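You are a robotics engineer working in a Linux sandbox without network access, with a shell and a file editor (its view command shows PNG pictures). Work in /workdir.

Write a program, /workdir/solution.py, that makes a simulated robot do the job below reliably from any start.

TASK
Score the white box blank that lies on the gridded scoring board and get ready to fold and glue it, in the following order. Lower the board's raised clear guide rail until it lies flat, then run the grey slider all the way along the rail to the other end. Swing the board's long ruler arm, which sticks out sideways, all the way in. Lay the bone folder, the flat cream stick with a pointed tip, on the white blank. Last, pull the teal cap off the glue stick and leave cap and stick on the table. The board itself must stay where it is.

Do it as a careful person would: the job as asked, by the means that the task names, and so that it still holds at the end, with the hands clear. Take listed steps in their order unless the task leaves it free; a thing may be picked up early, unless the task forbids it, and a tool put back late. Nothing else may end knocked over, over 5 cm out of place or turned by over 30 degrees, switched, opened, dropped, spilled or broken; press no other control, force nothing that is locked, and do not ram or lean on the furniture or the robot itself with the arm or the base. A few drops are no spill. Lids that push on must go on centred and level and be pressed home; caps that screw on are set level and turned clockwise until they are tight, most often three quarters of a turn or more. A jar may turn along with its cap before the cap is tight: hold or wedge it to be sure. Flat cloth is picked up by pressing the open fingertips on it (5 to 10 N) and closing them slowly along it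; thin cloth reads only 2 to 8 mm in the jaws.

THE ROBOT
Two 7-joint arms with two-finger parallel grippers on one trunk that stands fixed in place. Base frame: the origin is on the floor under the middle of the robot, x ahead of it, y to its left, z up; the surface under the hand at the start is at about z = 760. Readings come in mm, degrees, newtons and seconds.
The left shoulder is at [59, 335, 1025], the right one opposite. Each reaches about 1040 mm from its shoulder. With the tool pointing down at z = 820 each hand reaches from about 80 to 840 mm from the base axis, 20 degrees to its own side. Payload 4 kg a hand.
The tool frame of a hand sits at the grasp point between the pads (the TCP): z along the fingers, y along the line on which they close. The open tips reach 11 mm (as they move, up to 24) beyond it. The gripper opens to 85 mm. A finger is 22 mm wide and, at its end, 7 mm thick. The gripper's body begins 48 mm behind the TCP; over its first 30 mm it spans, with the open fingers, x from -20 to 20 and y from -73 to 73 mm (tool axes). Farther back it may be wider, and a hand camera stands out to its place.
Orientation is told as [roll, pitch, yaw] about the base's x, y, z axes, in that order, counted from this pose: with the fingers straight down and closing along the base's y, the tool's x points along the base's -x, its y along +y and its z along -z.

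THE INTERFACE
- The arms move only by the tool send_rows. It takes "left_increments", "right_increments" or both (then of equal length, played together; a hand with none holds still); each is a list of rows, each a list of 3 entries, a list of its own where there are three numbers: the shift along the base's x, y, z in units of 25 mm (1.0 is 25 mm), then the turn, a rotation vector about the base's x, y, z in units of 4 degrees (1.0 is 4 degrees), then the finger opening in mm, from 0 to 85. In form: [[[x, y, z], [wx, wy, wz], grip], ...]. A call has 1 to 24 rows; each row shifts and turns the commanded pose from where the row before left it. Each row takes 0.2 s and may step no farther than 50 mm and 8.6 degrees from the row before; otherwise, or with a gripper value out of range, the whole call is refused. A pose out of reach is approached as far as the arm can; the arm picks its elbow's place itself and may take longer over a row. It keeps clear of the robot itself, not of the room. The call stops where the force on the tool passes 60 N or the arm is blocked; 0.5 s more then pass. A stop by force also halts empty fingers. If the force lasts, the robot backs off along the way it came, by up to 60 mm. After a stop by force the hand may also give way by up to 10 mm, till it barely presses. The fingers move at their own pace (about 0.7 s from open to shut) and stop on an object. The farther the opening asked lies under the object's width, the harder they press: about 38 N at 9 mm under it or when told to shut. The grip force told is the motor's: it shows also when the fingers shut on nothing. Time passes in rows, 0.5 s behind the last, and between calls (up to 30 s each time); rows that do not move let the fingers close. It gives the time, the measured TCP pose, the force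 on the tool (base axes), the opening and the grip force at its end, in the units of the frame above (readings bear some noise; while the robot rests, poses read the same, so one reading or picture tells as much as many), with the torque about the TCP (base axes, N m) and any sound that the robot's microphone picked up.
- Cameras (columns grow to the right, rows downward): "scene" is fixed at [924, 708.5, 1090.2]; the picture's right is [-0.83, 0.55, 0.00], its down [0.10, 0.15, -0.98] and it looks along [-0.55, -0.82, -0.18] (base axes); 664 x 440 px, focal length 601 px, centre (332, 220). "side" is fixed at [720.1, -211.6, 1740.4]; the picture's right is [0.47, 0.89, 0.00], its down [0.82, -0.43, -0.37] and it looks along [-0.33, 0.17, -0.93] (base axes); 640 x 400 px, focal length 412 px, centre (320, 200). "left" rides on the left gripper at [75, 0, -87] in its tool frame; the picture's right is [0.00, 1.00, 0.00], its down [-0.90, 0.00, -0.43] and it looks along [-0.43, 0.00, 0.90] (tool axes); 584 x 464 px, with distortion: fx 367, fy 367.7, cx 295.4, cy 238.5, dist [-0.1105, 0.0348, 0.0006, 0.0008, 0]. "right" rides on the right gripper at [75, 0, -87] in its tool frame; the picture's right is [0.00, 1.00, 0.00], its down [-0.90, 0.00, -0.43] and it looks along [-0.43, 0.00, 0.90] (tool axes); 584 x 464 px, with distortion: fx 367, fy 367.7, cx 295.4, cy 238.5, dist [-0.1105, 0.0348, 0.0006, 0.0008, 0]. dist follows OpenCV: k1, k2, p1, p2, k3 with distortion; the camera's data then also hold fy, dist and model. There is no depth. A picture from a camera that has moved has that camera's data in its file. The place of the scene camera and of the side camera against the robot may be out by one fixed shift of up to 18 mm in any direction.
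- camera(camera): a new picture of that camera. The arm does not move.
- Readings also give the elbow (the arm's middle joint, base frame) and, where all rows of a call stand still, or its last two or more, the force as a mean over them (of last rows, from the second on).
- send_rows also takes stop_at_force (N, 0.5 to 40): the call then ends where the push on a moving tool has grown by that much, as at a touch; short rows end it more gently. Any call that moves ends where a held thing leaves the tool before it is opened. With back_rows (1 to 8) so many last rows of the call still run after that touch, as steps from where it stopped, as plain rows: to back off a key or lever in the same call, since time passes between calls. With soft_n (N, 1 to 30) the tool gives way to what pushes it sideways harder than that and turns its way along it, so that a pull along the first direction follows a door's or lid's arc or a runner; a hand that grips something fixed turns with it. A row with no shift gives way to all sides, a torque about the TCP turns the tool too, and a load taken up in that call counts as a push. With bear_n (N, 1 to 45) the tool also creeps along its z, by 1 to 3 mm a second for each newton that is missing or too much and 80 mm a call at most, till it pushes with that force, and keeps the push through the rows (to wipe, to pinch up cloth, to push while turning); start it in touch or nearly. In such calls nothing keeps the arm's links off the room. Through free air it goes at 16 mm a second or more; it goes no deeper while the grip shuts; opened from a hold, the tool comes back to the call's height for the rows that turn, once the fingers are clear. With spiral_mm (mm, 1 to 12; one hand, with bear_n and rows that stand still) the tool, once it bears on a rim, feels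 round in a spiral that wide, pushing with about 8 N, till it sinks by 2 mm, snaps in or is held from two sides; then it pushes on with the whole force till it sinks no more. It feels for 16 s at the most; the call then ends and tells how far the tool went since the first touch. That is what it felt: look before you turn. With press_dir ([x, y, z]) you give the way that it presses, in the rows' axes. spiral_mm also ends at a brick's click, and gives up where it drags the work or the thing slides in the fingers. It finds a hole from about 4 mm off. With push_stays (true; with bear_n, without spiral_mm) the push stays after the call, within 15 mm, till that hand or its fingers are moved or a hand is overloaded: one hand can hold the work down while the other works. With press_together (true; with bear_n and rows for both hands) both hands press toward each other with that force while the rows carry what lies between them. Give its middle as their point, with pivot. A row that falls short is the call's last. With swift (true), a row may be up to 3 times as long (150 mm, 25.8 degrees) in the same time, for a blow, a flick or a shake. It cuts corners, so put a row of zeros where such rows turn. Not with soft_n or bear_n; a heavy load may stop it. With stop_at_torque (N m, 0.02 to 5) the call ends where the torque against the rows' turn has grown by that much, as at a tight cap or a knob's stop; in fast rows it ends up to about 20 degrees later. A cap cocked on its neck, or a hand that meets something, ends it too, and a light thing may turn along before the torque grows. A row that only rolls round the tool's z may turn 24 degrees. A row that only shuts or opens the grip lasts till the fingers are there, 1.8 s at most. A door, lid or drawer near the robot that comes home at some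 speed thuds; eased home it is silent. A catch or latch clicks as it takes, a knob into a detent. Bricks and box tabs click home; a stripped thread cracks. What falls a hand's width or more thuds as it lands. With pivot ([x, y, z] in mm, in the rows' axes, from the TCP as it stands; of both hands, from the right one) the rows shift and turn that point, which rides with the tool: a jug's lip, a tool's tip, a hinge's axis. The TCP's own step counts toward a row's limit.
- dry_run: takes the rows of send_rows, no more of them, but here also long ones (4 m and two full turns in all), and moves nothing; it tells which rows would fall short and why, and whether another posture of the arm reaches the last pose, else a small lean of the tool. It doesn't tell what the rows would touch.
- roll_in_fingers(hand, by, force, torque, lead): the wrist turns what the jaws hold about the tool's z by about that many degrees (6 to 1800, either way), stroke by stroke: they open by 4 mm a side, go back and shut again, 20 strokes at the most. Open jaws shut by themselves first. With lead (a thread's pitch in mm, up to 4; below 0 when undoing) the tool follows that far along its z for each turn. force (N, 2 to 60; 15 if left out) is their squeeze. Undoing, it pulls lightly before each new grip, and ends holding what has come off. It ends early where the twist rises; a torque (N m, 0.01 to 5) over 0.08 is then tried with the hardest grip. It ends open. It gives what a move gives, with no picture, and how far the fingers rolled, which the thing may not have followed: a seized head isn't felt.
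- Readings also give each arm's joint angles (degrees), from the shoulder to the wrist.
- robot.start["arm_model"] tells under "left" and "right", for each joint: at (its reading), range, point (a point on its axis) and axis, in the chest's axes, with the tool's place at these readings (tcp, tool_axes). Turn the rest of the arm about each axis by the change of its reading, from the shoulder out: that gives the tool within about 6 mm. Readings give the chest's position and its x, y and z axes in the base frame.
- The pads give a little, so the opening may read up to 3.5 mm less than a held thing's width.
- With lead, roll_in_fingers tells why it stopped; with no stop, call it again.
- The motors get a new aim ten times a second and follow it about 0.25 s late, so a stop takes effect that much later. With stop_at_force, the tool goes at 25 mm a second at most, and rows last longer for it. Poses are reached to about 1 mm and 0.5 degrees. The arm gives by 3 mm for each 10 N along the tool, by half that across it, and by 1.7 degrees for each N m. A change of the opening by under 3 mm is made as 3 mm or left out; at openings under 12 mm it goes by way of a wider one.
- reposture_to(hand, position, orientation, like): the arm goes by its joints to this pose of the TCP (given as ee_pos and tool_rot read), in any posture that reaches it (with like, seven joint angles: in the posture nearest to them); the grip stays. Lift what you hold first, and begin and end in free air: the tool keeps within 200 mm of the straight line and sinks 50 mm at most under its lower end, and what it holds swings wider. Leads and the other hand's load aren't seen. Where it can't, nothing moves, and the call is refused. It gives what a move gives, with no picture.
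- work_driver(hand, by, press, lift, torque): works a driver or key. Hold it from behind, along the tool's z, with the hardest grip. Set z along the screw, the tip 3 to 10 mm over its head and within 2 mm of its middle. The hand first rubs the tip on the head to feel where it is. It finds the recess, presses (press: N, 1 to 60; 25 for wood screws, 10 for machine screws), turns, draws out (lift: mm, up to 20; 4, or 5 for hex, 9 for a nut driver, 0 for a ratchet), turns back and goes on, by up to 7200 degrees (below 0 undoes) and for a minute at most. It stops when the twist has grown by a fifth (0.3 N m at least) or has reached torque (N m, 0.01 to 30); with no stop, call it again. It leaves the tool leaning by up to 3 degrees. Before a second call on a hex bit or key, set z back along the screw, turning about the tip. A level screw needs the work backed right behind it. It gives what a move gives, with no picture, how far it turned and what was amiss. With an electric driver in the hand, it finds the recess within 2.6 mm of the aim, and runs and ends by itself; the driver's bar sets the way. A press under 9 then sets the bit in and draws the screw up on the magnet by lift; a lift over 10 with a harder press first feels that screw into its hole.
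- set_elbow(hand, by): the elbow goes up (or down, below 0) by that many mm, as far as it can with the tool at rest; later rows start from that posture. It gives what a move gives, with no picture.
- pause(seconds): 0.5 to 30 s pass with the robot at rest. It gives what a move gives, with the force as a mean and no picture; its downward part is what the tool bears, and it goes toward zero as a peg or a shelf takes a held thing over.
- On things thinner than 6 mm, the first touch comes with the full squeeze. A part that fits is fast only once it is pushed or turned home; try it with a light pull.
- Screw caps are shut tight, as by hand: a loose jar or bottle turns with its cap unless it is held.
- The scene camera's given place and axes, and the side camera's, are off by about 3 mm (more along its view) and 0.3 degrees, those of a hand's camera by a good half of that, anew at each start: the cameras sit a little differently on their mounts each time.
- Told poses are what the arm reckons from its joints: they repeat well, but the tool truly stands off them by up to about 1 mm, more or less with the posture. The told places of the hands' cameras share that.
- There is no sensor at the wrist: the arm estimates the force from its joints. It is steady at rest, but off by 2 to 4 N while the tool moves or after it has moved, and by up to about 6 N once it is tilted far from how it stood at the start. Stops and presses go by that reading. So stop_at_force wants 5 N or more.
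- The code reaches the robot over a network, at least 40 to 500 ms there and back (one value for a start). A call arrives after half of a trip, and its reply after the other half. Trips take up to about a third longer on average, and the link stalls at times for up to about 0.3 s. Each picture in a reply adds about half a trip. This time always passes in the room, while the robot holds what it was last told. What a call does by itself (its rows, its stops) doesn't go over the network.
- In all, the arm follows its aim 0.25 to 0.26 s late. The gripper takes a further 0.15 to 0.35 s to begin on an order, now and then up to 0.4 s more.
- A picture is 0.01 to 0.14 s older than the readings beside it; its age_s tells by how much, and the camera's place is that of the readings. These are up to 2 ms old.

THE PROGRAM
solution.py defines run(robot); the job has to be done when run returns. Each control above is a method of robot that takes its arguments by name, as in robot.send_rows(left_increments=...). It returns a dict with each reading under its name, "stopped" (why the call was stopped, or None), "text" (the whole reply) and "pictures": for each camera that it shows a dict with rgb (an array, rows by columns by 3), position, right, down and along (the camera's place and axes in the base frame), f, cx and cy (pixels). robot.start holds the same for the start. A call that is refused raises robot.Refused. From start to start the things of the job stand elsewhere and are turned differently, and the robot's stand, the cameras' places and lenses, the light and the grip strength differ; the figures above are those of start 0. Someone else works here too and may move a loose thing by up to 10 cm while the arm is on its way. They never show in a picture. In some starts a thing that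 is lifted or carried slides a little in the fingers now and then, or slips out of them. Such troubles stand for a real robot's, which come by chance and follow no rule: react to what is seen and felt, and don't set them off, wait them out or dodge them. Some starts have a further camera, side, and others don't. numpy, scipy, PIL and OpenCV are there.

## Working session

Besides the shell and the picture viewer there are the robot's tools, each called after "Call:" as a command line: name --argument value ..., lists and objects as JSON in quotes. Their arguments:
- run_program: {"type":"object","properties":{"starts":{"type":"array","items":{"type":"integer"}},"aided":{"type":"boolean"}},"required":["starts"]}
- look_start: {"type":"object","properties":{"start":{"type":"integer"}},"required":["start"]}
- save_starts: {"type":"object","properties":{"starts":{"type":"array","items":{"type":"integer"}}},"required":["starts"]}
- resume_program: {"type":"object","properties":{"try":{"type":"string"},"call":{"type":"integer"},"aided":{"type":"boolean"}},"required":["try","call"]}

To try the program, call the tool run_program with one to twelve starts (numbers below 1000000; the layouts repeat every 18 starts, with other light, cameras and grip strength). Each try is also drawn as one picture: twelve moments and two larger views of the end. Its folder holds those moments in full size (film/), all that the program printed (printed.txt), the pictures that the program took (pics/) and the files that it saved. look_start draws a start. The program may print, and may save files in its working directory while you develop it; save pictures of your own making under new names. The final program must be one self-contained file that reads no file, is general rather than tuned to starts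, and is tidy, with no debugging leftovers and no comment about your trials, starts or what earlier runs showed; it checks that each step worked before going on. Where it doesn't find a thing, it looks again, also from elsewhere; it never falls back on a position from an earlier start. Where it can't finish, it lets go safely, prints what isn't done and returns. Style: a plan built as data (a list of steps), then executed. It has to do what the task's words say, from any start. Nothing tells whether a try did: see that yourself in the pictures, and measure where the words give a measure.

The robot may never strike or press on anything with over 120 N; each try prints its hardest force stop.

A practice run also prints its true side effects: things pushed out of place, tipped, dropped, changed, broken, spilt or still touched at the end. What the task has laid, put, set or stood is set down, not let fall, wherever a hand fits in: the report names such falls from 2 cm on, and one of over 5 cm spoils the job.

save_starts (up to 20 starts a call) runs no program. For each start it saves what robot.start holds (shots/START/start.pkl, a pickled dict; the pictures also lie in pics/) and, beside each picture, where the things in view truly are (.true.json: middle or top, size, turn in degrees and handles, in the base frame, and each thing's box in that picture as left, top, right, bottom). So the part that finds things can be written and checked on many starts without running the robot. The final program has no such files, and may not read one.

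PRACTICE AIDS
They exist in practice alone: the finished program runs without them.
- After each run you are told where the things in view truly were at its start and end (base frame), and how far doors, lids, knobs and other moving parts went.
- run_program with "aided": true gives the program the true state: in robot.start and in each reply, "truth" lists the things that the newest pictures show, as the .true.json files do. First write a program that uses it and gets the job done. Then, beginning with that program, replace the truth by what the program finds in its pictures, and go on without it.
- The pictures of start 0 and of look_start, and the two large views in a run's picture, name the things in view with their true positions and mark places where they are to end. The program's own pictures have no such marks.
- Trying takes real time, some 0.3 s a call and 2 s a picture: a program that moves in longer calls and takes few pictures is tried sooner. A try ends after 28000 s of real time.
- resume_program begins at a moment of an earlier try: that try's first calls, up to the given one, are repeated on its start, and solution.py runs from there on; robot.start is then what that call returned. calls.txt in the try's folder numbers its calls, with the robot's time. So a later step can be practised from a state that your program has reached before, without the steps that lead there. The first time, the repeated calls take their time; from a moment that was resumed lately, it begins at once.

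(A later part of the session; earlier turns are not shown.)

```bash
cd /workdir && cat build.sh && wc -l src/* && cat src/a_head.py && cat src/b_vision.py
```

```text
#!/bin/bash
# usage: build.sh [extra files...]   (no args: the final program)
cd /workdir
python3 - "$@" <<'P'
import sys,glob
parts=sorted(glob.glob('src/*.py'))
s="\n\n".join(open(p).read().rstrip("\n")+"\n" for p in parts)
for e in sys.argv[1:]: s+=open(e).read()
open('solution.py','w').write(s)
P
python3 -m py_compile solution.py && wc -l solution.py
  162 src/a_head.py
  329 src/b_vision.py
  156 src/c_motion.py
  489 src/d_job.py
 1136 total
"""Score a box blank on the scoring board and get ready to fold and glue it.

The things are found with the hand cameras by fitting their known shapes. PLAN, at the
end of the file, lists the steps; each has an action and a check that must pass before
the next step begins. Lengths are in mm, angles in degrees, forces in newtons.
"""
from collections import namedtuple
from copy import copy
from functools import partial

import cv2
import numpy as np
from scipy.ndimage import gaussian_filter1d
from scipy.spatial.transform import Rotation

TABLE = 760.0


class Trouble(Exception):
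    """A step cannot go on as it was planned."""


# ---------------------------------------------------------------- plane geometry

def heading(angle):
    """The level unit vector at this angle from the base's x."""
    return np.array([np.cos(np.radians(angle)), np.sin(np.radians(angle)), 0.0])


def wrap(angle, low=-180.0, period=360.0):
    """The same angle within the period that begins at low."""
    return (angle - low) % period + low


def apart(a, b):
    """The level distance between points."""
    return np.linalg.norm((np.asarray(a) - b)[..., :2], axis=-1)


class Frame(namedtuple("Frame", "x y yaw")):
    """A place and heading on the table. Its own axes are u and v; heights stay as they are."""

    @property
    def origin(self):
        return np.array([self.x, self.y, 0.0])

    @property
    def axes(self):
        return np.array([heading(self.yaw), heading(self.yaw + 90), [0, 0, 1]])

    def place(self, points):
        return np.asarray(points, float) @ self.axes + self.origin

    def local(self, points):
        return (np.asarray(points, float) - self.origin) @ self.axes.T

    def child(self, u, v, yaw=0.0):
        return Frame(*self.place([u, v, 0])[:2], self.yaw + yaw)


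def box_distance(points, box):
    """How far points lie outside a box (u from, u to, v from, v to); below zero inside it."""
    u, v = points[..., 0], points[..., 1]
    du, dv = np.maximum(box[0] - u, u - box[1]), np.maximum(box[2] - v, v - box[3])
    return np.hypot(np.maximum(du, 0), np.maximum(dv, 0)) + np.minimum(np.maximum(du, dv), 0)


def grid(u_from, u_to, v_from, v_to, z, step):
    u, v = np.meshgrid(np.arange(u_from, u_to, step), np.arange(v_from, v_to, step), indexing="ij")
    return np.stack([u, v, np.full(u.shape, z)], -1)


def outline(z, spacing, *lines):
    """Samples (u, v, z, normal) along polylines that have their lighter side on the left."""
    samples = []
    for line in lines:
        for a, b in zip(np.array(line[:-1], float), np.array(line[1:], float)):
            length = np.linalg.norm(b - a)
            count = max(1, round(length / spacing))
            du, dv = (b - a) / length
            samples += [[*(a + (b - a) * (i + 0.5) / count), z, -dv, du, 0] for i in range(count)]
    return np.array(samples)


# ---------------------------------------------------------------- the things' shapes

# The board's frame lies at its middle: u runs along the rail toward the end where the
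# slider starts, and v runs across the board toward the rail's hinge.
BOARD_TOP = TABLE + 19.0
BOARD_BOX = (-190, 190, -92, 121)
BOARD_EDGES = outline(
    BOARD_TOP, 5,
    [(-107, -78), (169, -78)], [(-163, -83), (-131, -83)],
    [(-184.1, 66), (-184.2, 25), (-182.4, -10), (-180.8, -30), (-178.3, -45), (-172.8, -70)],
    [(-158.3, -72), (-158.3, 66)], [(-155.1, 66), (-155.1, -72)],
    [(175.7, -70), (175.7, 66)], [(179.4, 66), (179.4, -70)], [(183.4, -70), (183.4, 66)],
    [(-181.8, 32), (-181.8, 49)], [(-170.3, 49), (-170.3, 32)],
    [(-105, 72.7), (-175, 72.7)], [(143, 72.7), (125, 72.7)],
    [(-175, 82.7), (-105, 82.7)], [(125, 82.7), (143, 82.7)])

RAIL_HINGE = (116.0, TABLE + 24.0)      # v and height of the hinge line
RAIL_TAB = (23.0, 53.0)                 # u of the rail's tab and a radius that lies on it
RAIL_TOP, RAIL_END_TOP = TABLE + 23.0, TABLE + 27.0     # when it lies flat

SLIDER_V = 77.5
SLIDER_START, SLIDER_END = 158.0, -147.0
SLIDER_HALF_LENGTH = 13.4
SLIDER_TOP = TABLE + 30.8               # of its plate, which bears a button
SLIDER_EDGES = np.vstack([
    outline(TABLE + 27, 1.2, [(-13.4, 1), (-13.4, -6)], [(13.4, -6), (13.4, 1)]),
    outline(TABLE + 38, 3, [(-6, -6.8), (6, -6.8)], [(8.9, -4), (8.9, 4)],
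            [(6, 6.8), (-6, 6.8)], [(-8.9, 4), (-8.9, -4)])])

# The ruler's frame lies at its pivot with u along the arm; it swings toward its own v.
RULER_PIVOT = (-145.0, -108.0)
RULER_SWING = 88.0
RULER_BOX = (-16, 190, -25, 15)
RULER_EDGES = outline(TABLE + 18, 4, [(10, -10.1), (180, -6.2)], [(165, 13.4), (10, 9.9)])
RULER_PUSH = (115.0, -31.2, TABLE + 8)  # where the shut fingertips touch its lip

BLANK_BOX = (-108, 108, -60, 60)
BLANK_EDGES = outline(BOARD_TOP + 0.5, 5, [(-108, 42), (-108, -60), (108, -60), (108, 42)])

# The folder's frame lies at its middle with u toward the point.
FOLDER_WIDTH, FOLDER_THICKNESS = 22.0, 6.0
FOLDER_SIDES = [[(-67, -10.9), (35, -10.9)], [(35, 10.9), (-67, 10.9)]]
FOLDER_POINT = [[(42, -9.7), (70, -2.6)], [(70, 2.6), (42, 9.7)]]
FOLDER_HEEL = [[(-73, 7), (-73, -7)]]
FOLDER_RIM = outline(0, 8, *FOLDER_SIDES, *FOLDER_POINT, *FOLDER_HEEL)[:, :3]

# Upright cylinders from the bottom up: radius, bottom, top, and whether the part is teal.
GLUE_WIDTH = 24.0
CAP_FOOT, CAP_HEIGHT, NECK_HEIGHT = 66.0, 26.0, 17.0
STICK_BODY = [(12, 0, 18, True), (12, 18, 56, False), (12, 56, CAP_FOOT, True)]
CAPPED_STICK = STICK_BODY + [(12, CAP_FOOT, CAP_FOOT + CAP_HEIGHT, True)]
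OPEN_STICK = STICK_BODY + [(12, CAP_FOOT - 1, CAP_FOOT, False), (10, CAP_FOOT, CAP_FOOT + NECK_HEIGHT, False)]
RING = np.array([heading(angle) for angle in range(0, 360, 15)])


def board_distance(board, points):
    return box_distance(board.local(points), BOARD_BOX)


def ruler_frame(board, swing):
    return board.child(*RULER_PIVOT, swing - 90)


def folder_edges(surface):
    z = surface + FOLDER_THICKNESS - 1
    return np.vstack([outline(z, 5, *FOLDER_SIDES), outline(z, 2.5, *FOLDER_POINT, *FOLDER_HEEL)])


def cylinder(radius, bottom, top):
    """Points round both ends of an upright cylinder."""
    return np.vstack([RING * radius + [0, 0, z] for z in (bottom, top)])


def tip_reach(opening):
    """How far the fingertips reach beyond the TCP; they swing out on arcs as they shut."""
    return np.sqrt(57.15 ** 2 - (opening / 2 - 6) ** 2) - 32.85


# ---------------------------------------------------------------- vision

class View:
    """A hand camera's picture, with the part that the hand's own fingers hide marked."""

    def __init__(self, picture, tcp, rotation, opening):
        self.camera = picture
        self.rgb = cv2.GaussianBlur(picture["rgb"].astype(np.float32), (0, 0), 0.6)
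        red, green, blue = np.moveaxis(cv2.GaussianBlur(self.rgb, (0, 0), 0.8), 2, 0)
        self.grey = self.rgb.mean(2)
        self.cream = np.log((red + green + 20) / (2 * blue + 20))
        self.teal = (np.minimum(green, blue) - red) / (np.maximum(green, blue) + 10) > 0.18
        self.white = (blue > 0.55 * red) & (self.grey > 40) & ~self.teal
        self.clear = np.ones(self.grey.shape, np.float32)
        inner, tip = opening / 2 - 1, tip_reach(opening) + 1
        pad = [(x, inner + y, tip - z) for x in (-12, 12) for y in (0, 12) for z in (0, 40)]
        link = [(x, y, z) for x in (-20, 20)
                for y, z in ((inner, tip - 38), (inner + 24, tip - 38), (74, -60), (0, -48))]
        for part in (pad, link):
            for side in (1, -1):
                pixels = self.project(tcp + (np.array(part) * [1, side, 1]) @ rotation.T, lens=False)
                cv2.fillConvexPoly(self.clear, cv2.convexHull(np.int32(pixels)), 0)
        self.clear = cv2.erode(self.clear, np.ones((13, 13)))

    def moved(self, offset):
        """The same picture, taken as if the camera sat this much farther along its view."""
        view = copy(self)
        view.camera = {**self.camera, "position": self.camera["position"] + offset * self.camera["along"]}
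        return view

    def project(self, points, lens=True):
        camera = self.camera
        ray = points - camera["position"]
        depth = np.maximum(ray @ camera["along"], 1.0)
        x, y = ray @ camera["right"] / depth, ray @ camera["down"] / depth
        if lens:
            k1, k2, p1, p2, k3 = camera["dist"]
            r2 = np.minimum(x * x + y * y, 4.0)
            gain = 1 + r2 * (k1 + r2 * (k2 + r2 * k3))
            x, y = (x * gain + 2 * p1 * x * y + p2 * (r2 + 2 * x * x),
                    y * gain + 2 * p2 * x * y + p1 * (r2 + 2 * y * y))
        return np.stack([camera["cx"] + camera["f"] * x, camera["cy"] + camera["fy"] * y], -1)

    def on_plane(self, pixel, z):
        """The point at height z that this pixel shows."""
        camera = self.camera
        matrix = np.array([[camera["f"], 0, camera["cx"]], [0, camera["fy"], camera["cy"]], [0, 0, 1]])
        x, y = cv2.undistortPoints(np.array([[pixel]], float), matrix, np.array(camera["dist"], float))[0, 0]
        ray = camera["along"] + x * camera["right"] + y * camera["down"]
        return camera["position"] + ray * (z - camera["position"][2]) / ray[2]

    def middle(self):
        """The point on the table in the middle of the picture's clear part."""
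        return self.on_plane((self.camera["cx"], 0.7 * self.camera["cy"]), TABLE)

    def sample(self, points, *layers):
        """Whether each point is in sight, then each layer's values at the points."""
        pixels = np.clip(self.project(points), -99, 9999).astype(np.float32).reshape(len(points), -1, 2)
        seen, *values = (cv2.remap(layer, pixels, None, cv2.INTER_LINEAR) for layer in (self.clear, *layers))
        shape = points.shape[:-1]
        return [seen.reshape(shape) > 0.99] + [v.reshape(shape + v.shape[2:]) for v in values]

    def pixel_size(self, point):
        return np.linalg.norm(point - self.camera["position"]) / self.camera["f"]


Fit = namedtuple("Fit", "frame seen support")       # the shares of the shape in sight, and borne out
Folder = namedtuple("Folder", "frame surface")      # surface: the height of what it lies on
Stick = namedtuple("Stick", "foot capped")
Cap = namedtuple("Cap", "centre axis")              # axis: its heading if it lies, None if it stands

# An outline is told by its brightness, or between pale surfaces by its creamier tint.
Cues = namedtuple("Cues", "grey tint")
GREY, TINT, EITHER = Cues(True, False), Cues(False, True), Cues(True, True)


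def edge_offsets(view, edges, frame, reach, cues):
    """For each outline sample: is it in sight, is there an edge near it, and how far off is that."""
    step = 0.25
    points, normals = frame.place(edges[:, :3]), edges[:, 3:] @ frame.axes
    blur = max(0.6, 0.8 * view.pixel_size(points.mean(0)))
    margin, half = int(2.5 * blur / step), int(reach / step)
    offsets = np.arange(-half - margin, half + margin + 1) * step
    across = normals[:, None, None] * offsets[:, None, None]
    along = np.cross(normals, [0, 0, 1])[:, None, None] * np.linspace(-1.5, 1.5, 5)[:, None]
    seen, grey, cream = view.sample(points[:, None, None] + across + along, view.grey, view.cream)

    def rise(layer):
        return gaussian_filter1d(layer.mean(2), blur / step, order=1)[:, margin:-margin] * 2.5 * blur / step

    strength = cues.grey * rise(grey) / (0.15 * (grey.max((1, 2)) + 10))[:, None]
    if cues.tint:
        pale = grey.min((1, 2)) > 0.45 * grey.max((1, 2))
        pale &= cream.max((1, 2)) < 0.5
        tint = rise(cream) / 0.022
        strength = np.where(pale[:, None], np.maximum(tint, -0.4 * cues.grey * tint), strength)
    offsets = offsets[margin:-margin]
    best = np.argmax(strength * (1 - 0.3 * (offsets / reach) ** 2), 1)
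    seen = seen.all((1, 2))
    return seen, seen & (strength[np.arange(len(best)), best] > 1), offsets[best]


def refine(view, edges, frame, cues=GREY, reaches=(6, 6, 4, 4, 2.5, 2.5)):
    """Move a frame until its outline lies on the picture's edges."""
    slopes = np.column_stack([edges[:, 3:5], np.radians(edges[:, 0] * edges[:, 4] - edges[:, 1] * edges[:, 3])])
    for reach in reaches:
        _, found, offsets = edge_offsets(view, edges, frame, reach, cues)
        shift = np.zeros(3)
        for scale in (reach, reach / 2, reach / 4, reach / 4):
            weights = found / (1 + ((offsets - slopes @ shift) / scale) ** 2) ** 2
            weighted = slopes.T * weights
            shift = np.linalg.solve(weighted @ slopes + np.diag([0.5, 0.5, 5]), weighted @ offsets)
        frame = frame.child(*shift)
    return Fit(frame, *agreement(view, edges, frame, cues))


def agreement(view, edges, frame, cues=GREY):
    """The share of an outline that is in sight, and the share of that which lies on an edge."""
    seen, found, offsets = edge_offsets(view, edges, frame, 3.0, cues)
    slack = 1.0 + 0.7 * view.pixel_size(frame.place(edges[:, :3].mean(0)))
    return seen.mean(), np.sum(found & (abs(offsets) < slack)) / max(seen.sum(), 1)


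def search(view, edges, window, yaws, cues=GREY, keep=4):
    """Slide and turn an outline over a window of the table and refine the best few matches."""
    step = 2.0
    radius = int(np.hypot(edges[:, 0], edges[:, 1]).max() / step) + 2
    border = radius * step
    points = grid(window[0] - border, window[1] + border, window[2] - border, window[3] + border, edges[0, 2], step)
    seen, grey, cream = view.sample(points, view.grey, view.cream)
    around = np.ones((5, 5))
    lightest = cv2.dilate(grey, around)

    def slope(layer):
        return np.dstack(np.gradient(cv2.GaussianBlur(layer, (0, 0), 0.8)))

    field = cues.grey * slope(grey) / (0.08 * (lightest + 10))[..., None]
    if cues.tint:
        pale = (cv2.erode(grey, around) > 0.45 * lightest) & (cv2.dilate(cream, around) < 0.5)
        field = np.where(pale[..., None], slope(cream) / 0.015, field)
    field *= (cv2.erode(np.uint8(seen), around) / np.sqrt(1 + (field ** 2).sum(2)))[..., None]
    scores = []
    for yaw in yaws:
        axes = Frame(0, 0, yaw).axes
        cells = np.rint(edges[:, :3] @ axes / step).astype(int) + radius
        template = np.zeros((2 * radius + 1, 2 * radius + 1, 2), np.float32)
        np.add.at(template, (cells[:, 0], cells[:, 1]), (edges[:, 3:] @ axes)[:, :2])
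        scores.append(cv2.matchTemplate(np.float32(field), template, cv2.TM_CCORR))
    scores, fits = np.array(scores), []
    for _ in range(keep):
        k, i, j = np.unravel_index(np.argmax(scores), scores.shape)
        fits.append(refine(view, edges, Frame(*points[i + radius, j + radius, :2], yaws[k]), cues))
        alike = abs(wrap(yaws - yaws[k])) < 20
        scores[alike, max(i - 8, 0):i + 9, max(j - 8, 0):j + 9] = -np.inf
    return sorted(fits, key=lambda fit: -fit.seen * fit.support)


def scan(view, edges, frames):
    """The index of the frame at which an outline stands out best."""
    points = np.array([frame.place(edges[:, :3]) for frame in frames])
    normals = np.array([edges[:, 3:] @ frame.axes for frame in frames])
    gap = max(0.8, view.pixel_size(points.mean((0, 1))))
    seen_in, inside = view.sample(points + gap * normals, view.grey)
    seen_out, outside = view.sample(points - gap * normals, view.grey)
    contrast = np.tanh(4 * (inside - outside) / (np.maximum(inside, outside) + 60)) * (seen_in & seen_out)
    return int(np.argmax(gaussian_filter1d(contrast.sum(1), 1.5)))


def fit_board(view, near=None):
    """Fit the board near a frame, or wherever it lies."""
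    near = near or search(view, BOARD_EDGES, (350, 750, -250, 250), np.arange(-45, 45.1, 1.5), keep=2)[0].frame
    # Its far end has two like lines, so the fit is begun from either side of them as well.
    return max((refine(view, BOARD_EDGES, near.child(u, 0)) for u in (0, -7, 7)), key=lambda fit: fit.support)


def find_board(view, near=None):
    fit = fit_board(view, near)
    return fit.frame if fit.seen > 0.25 and fit.support > 0.6 else None


def gauge_on_board(view):
    """The board's frame and, told by its size, how far along its view the camera sits off its given place."""
    near, seen, _ = fit_board(view)
    if seen < 0.85:
        return None
    offsets = np.arange(-12, 12.1, 1.5)
    fits = [fit_board(view.moved(offset), near) for offset in offsets]
    supports = np.array([fit.support for fit in fits])
    best = round(np.median(np.flatnonzero(supports > supports.max() - 0.05)))
    return (fits[best].frame, offsets[best]) if supports[best] > 0.7 else None


def find_slider(view, board):
    """The slider's u, if it is seen on the rail and the rail lies flat."""
    places = np.arange(SLIDER_END - 8, SLIDER_START + 8, 0.2)
    frames = [board.child(u, SLIDER_V) for u in places]
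    best = scan(view, SLIDER_EDGES, frames)
    seen, support = agreement(view, SLIDER_EDGES, frames[best])
    return places[best] if seen > 0.8 and support > 0.6 else None


def find_ruler(view, board):
    """How far the ruler is swung in."""
    swings = np.arange(-4, RULER_SWING + 4, 0.1)
    frames = [ruler_frame(board, swing) for swing in swings]
    best = scan(view, RULER_EDGES, frames)
    seen, support = agreement(view, RULER_EDGES, frames[best])
    return swings[best] if seen > 0.4 and support > 0.6 else None


def find_blank(view, board):
    window = (board.x - 80, board.x + 80, board.y - 60, board.y + 80)
    fit = search(view, BLANK_EDGES, window, board.yaw + np.arange(-21, 21.1, 1.5), TINT, keep=2)[0]
    return fit.frame if fit.seen > 0.6 and fit.support > 0.4 else None


def find_folder(view, board, centre, within):
    """The folder, on the table or on the board, if its middle lies this near to centre."""
    window = (centre[0] - within, centre[0] + within, centre[1] - within, centre[1] + within)
    best, best_score = None, 0.0
    for surface in (TABLE, BOARD_TOP):
        if surface == BOARD_TOP and board_distance(board, centre) > 1.5 * within + 60:
            continue
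        edges = folder_edges(surface)
        flanks = [outline(edges[0, 2], 2.5, line) for line in FOLDER_POINT]
        for frame, seen, support in search(view, edges, window, np.arange(0, 360, 4.0), EITHER):
            beside_board = board_distance(board, frame.origin)
            if beside_board > 60 if surface == BOARD_TOP else beside_board < 0:
                continue
            pointed = min(agreement(view, flank, frame, EITHER)[1] for flank in flanks)
            if seen > 0.7 and support > 0.78 and pointed > 0.55 and seen * support > best_score:
                best, best_score = Folder(frame, surface), seen * support
    return best


def cylinder_match(view, parts, foot):
    """How well upright cylinders standing at foot explain the teal and the white there, from 0 to 1."""
    hulls = [view.project(foot + cylinder(radius, bottom, top)) for radius, bottom, top, _ in parts]
    pixels = np.vstack(hulls)
    low = np.maximum(pixels.min(0).astype(int) - 6, 0)
    high = np.minimum(pixels.max(0).astype(int) + 7, view.teal.shape[::-1])
    if (high - low < 12).any():
        return 0.0
    drawn = np.zeros((*(high - low)[::-1], 3), np.uint8)
    for hull, (*_, is_teal) in zip(hulls, parts):
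        corners = cv2.convexHull(np.int32((hull - low) * 16))
        cv2.fillConvexPoly(drawn, corners, (255, 0, 0) if is_teal else (0, 255, 0), cv2.LINE_AA, 4)
    area = np.s_[low[1]:high[1], low[0]:high[0]]
    teal, white, clear = drawn[..., 0] / 255, drawn[..., 1] / 255, view.clear[area]
    found = view.teal[area] * clear
    teal_match = np.minimum(teal, found).sum() / max(np.maximum(teal, found).sum(), 1)
    white_match = ((white * view.white[area] * clear).sum() + 10) / (white.sum() + 10)
    return float(np.sqrt(teal_match) * white_match)


def find_cylinders(view, parts):
    """Where a glue stick of this build stands, and how well it matches."""
    _, _, stats, centres = cv2.connectedComponentsWithStats(np.uint8(view.teal * view.clear))
    moves = [heading(angle) for angle in range(0, 360, 45)]
    best, best_match = None, 0.0
    for centre in centres[1:][stats[1:, cv2.CC_STAT_AREA] > 60]:
        for height in (parts[-1][2] - 10, 10):
            foot = view.on_plane(centre, TABLE + height) - [0, 0, height]
            match = cylinder_match(view, parts, foot)
            for step in (8, 4, 4, 2, 2, 1, 1, 0.5, 0.25):
                trials = [(cylinder_match(view, parts, foot + step * move), foot + step * move) for move in moves]
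                match, foot = max([(match, foot)] + trials, key=lambda trial: trial[0])
            if match > best_match:
                best, best_match = foot, match
    return best, best_match


def find_stick(view):
    """The standing glue stick, with its cap on or off."""
    capped_foot, capped_match = find_cylinders(view, CAPPED_STICK)
    open_foot, open_match = find_cylinders(view, OPEN_STICK)
    if capped_match > max(open_match, 0.65):
        return Stick(capped_foot, True)
    return Stick(open_foot, False) if open_match > max(capped_match, 0.5) else None


def cap_matches(view, blob):
    """For each way in which the cap may stand or lie: how like this convex blob it would look."""
    moments = cv2.moments(blob)
    area, middle = moments["m00"], np.array([moments["m10"], moments["m01"]]) / moments["m00"]
    rims = cylinder(GLUE_WIDTH / 2, -CAP_HEIGHT / 2, CAP_HEIGHT / 2)
    for axis in (None, *range(0, 180, 3)):
        centre = view.on_plane(middle, TABLE + (CAP_HEIGHT if axis is None else GLUE_WIDTH) / 2)
        turned = rims if axis is None else rims[:, ::-1] @ Frame(0, 0, axis).axes
        hull = cv2.convexHull(np.float32(view.project(centre + turned)))
        scale = np.sqrt(area / max(cv2.contourArea(hull), 1))
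        if 0.9 < scale < 1.15:
            common, _ = cv2.intersectConvexConvex(blob, np.float32(middle + scale * (hull - middle)))
            yield common / (2 * area - common), Cap(centre, axis)


def find_cap(view, foot, likeness):
    """The loose cap, told by its silhouette; foot is where the open stick stands."""
    teal = np.uint8(view.teal * view.clear)
    cv2.fillConvexPoly(teal, cv2.convexHull(np.int32(view.project(foot + cylinder(14, -1, CAP_FOOT + 2)))), 0)
    contours, _ = cv2.findContours(cv2.morphologyEx(teal, cv2.MORPH_CLOSE, np.ones((7, 7))),
                                   cv2.RETR_EXTERNAL, cv2.CHAIN_APPROX_SIMPLE)
    matches = [match for contour in contours if cv2.contourArea(contour) > 150
               for match in cap_matches(view, np.float32(cv2.convexHull(contour)))]
    match, cap = max(matches, key=lambda match: match[0], default=(0, None))
    return cap if match > likeness else None


class Room:
    """A map, from one picture, of how much bare table lies round each point."""
    STEP = 2.0

    def __init__(self, view, free=None):
        self.corner = view.middle() - [320, 320, 0]
        points = self.corner + grid(0, 640, 0, 640, 0, self.STEP)
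        seen, rgb = view.sample(points, cv2.GaussianBlur(view.rgb, (0, 0), 1.5))
        grey = rgb.mean(2)
        brown = seen & (rgb[..., 0] > 1.15 * rgb[..., 2]) & (rgb[..., 0] > rgb[..., 1])
        bare = np.uint8(brown & (grey < 1.9 * np.percentile(grey[brown] if brown.any() else grey, 40) + 8))
        if free is not None:
            hull = cv2.convexHull(np.int32(self.cells(free)[:, ::-1]))
            bare |= cv2.dilate(cv2.fillConvexPoly(np.zeros_like(bare), hull, 1), np.ones((9, 9)))
        self.distance = cv2.distanceTransform(np.pad(bare[1:-1, 1:-1], 1), cv2.DIST_L2, 5) * self.STEP

    def cells(self, points):
        return np.clip((np.atleast_2d(points) - self.corner)[:, :2] / self.STEP, 0, 640 / self.STEP - 1).astype(int)

    def clearance(self, points):
        return self.distance[tuple(self.cells(points).T)].min()
```

```bash
cd /workdir && cat src/c_motion.py
```

```text
# ---------------------------------------------------------------- motion

OPEN, SHUT = 85.0, 0.0
FINGER_WIDTH = 22.0
CLEAR_HEIGHT = TABLE + 150      # a hand this high passes over everything on the table
WRIST_LENGTH = 310.0            # from the TCP back to the wrist
EASY_REACH = 720.0              # from the shoulder to the wrist
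FINGERS_DOWN = np.diag([-1.0, 1.0, -1.0])


class Pose(namedtuple("Pose", "position yaw lean", defaults=[0.0])):
    """A TCP's place, the heading of the hand, and how far its fingers lean that way from straight down."""

    @property
    def rotation(self):
        return Rotation.from_euler("yz", [-self.lean, self.yaw], degrees=True).as_matrix() @ FINGERS_DOWN

    def shifted(self, offset):
        return self._replace(position=self.position + offset)

    def raised(self, rise):
        return self.shifted(np.array([0, 0, rise]))

    def at_height(self, z):
        return self.raised(z - self.position[2])

    def withdrawn(self, length):
        return self.shifted(-length * self.rotation[:, 2])

    def way_to(self, goal, step):
        """The poses, one for each row, on the straight way to the goal."""
        turn = np.hypot(goal.yaw - self.yaw, goal.lean - self.lean)
        count = int(max(np.linalg.norm(goal.position - self.position) / step, turn / 7)) + 1
        return [Pose(*(a + (b - a) * i / count for a, b in zip(self, goal))) for i in range(1, count + 1)]


class Hand:
    """One arm with its gripper and camera. Every move starts from the pose that was last read."""

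    def __init__(self, robot, side):
        self.robot, self.side, self.reply = robot, side, robot.start
        outward = 1 if side == "left" else -1
        self.shoulder = np.array([59.0, 335.0 * outward, 1025.0])
        self.lowest_yaw = 120 * outward - 180       # a full turn from here lies between the wrist's stops
        self.rest = Pose(np.array([420.0, 430.0 * outward, 1020.0]), 90.0 * outward)
        self.easy_posture = self.reading("joint angles")
        self.grip = OPEN
        self.camera_offset = 0.0

    def reading(self, name):
        return np.array(self.reply[f"{self.side}_{name}"], float)

    @property
    def opening(self):
        return float(self.reading("opening"))

    @property
    def rotation(self):
        return Rotation.from_euler("xyz", self.reading("tool_rot"), degrees=True).as_matrix() @ FINGERS_DOWN

    @property
    def pose(self):
        _, closing, fingers = self.rotation.T
        yaw = wrap(np.degrees(np.arctan2(-closing[0], closing[1])), self.lowest_yaw)
        return Pose(self.reading("ee_pos"), yaw, np.degrees(np.arctan2(fingers @ heading(yaw), -fingers[2])))

    def bearing(self, point):
        """The heading from the shoulder to a point."""
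        return np.degrees(np.arctan2(point[1] - self.shoulder[1], point[0] - self.shoulder[0]))

    def within_reach(self, pose):
        """The pose, drawn toward the shoulder as far as the arm needs to come there with ease."""
        while apart(pose.position, self.shoulder) > 400 and \
                np.linalg.norm(pose.withdrawn(WRIST_LENGTH).position - self.shoulder) > EASY_REACH:
            pose = pose.shifted(-5 * heading(self.bearing(pose.position)))
        return pose

    @property
    def loaded(self):
        """Whether the fingers have stopped on something."""
        return self.grip + 4 < self.opening < 38

    def holds(self, width):
        return self.loaded and abs(self.opening - width) < 4

    def rows(self, way):
        rows, position, rotation = [], self.reading("ee_pos"), self.rotation
        for pose in way:
            turn = Rotation.from_matrix(pose.rotation @ rotation.T).as_rotvec(degrees=True)
            rows.append([((pose.position - position) / 25).tolist(), (turn / 4).tolist(), float(self.grip)])
            position, rotation = pose.position, pose.rotation
        return rows

    def send(self, rows, **options):
        self.reply = self.robot.send_rows(**{f"{self.side}_increments": rows}, **options)
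        return self.reply["stopped"]

    def follow(self, goals, step, **options):
        """Go through the goals in rows no longer than step. Tells why it stopped early, if it did."""
        way = []
        for goal in goals:
            way += (way[-1] if way else self.pose).way_to(goal, step)
        for first in range(0, len(way), 24):
            part = way[first:first + 24]
            stopped = self.send(self.rows(part), **options)
            if stopped:
                return stopped
            if np.linalg.norm(self.pose.position - part[-1].position) > 6 or abs(self.pose.yaw - part[-1].yaw) > 5:
                return "the pose is out of reach"
        return None

    def move(self, *goals, step=35.0, **options):
        stopped = self.follow(goals, step, **options)
        if stopped:
            raise Trouble(f"the {self.side} hand did not get there: {stopped}")

    def creep(self, *goals, step=5.0):
        """Move slowly, close to things, and give up at an unexpected touch."""
        self.move(*goals, step=step, stop_at_force=9)

    def travel(self, goal, grip):
        """Go to the goal by a way that passes over everything on the table."""
        if self.pose.position[2] < CLEAR_HEIGHT - 5:
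            self.move(self.pose.at_height(CLEAR_HEIGHT))
        self.grip = grip
        way = self.pose.way_to(goal.at_height(max(goal.position[2], CLEAR_HEIGHT)), 33)
        self.move(*map(self.within_reach, way), goal)

    def go_to_rest(self):
        """Go out of the other hand's way, and bring back the elbow if it has swung inward."""
        if apart(self.pose.position, self.rest.position) > 20:
            self.travel(self.rest, OPEN)
        if abs(self.reading("joint angles")[2] - self.easy_posture[2]) > 40:
            self.reply = self.robot.reposture_to(hand=self.side, position=self.rest.position.tolist(),
                                                 orientation=[0, 0, self.rest.yaw], like=self.easy_posture.tolist())

    def touch_down(self, expected):
        """Sink until the hand, or what it holds, rests on something; the TCP should then be this high."""
        for _ in range(2):
            if not self.follow([self.pose.at_height(expected - 7)], 1.5, stop_at_force=5):
                raise Trouble(f"the {self.side} hand felt nothing under it")
            if self.pose.position[2] < expected + 3:
                break
        return self.pose.position[2]

        self.grip = opening
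        self.send([[[0, 0, 0], [0, 0, 0], float(opening)]])

    def look(self):
        picture = self.robot.camera(camera=self.side)["pictures"][self.side]
        return View(picture, self.reading("ee_pos"), self.rotation, self.opening).moved(self.camera_offset)

    def look_from(self, pose):
        self.travel(self.within_reach(pose), OPEN)
        return self.look()
```

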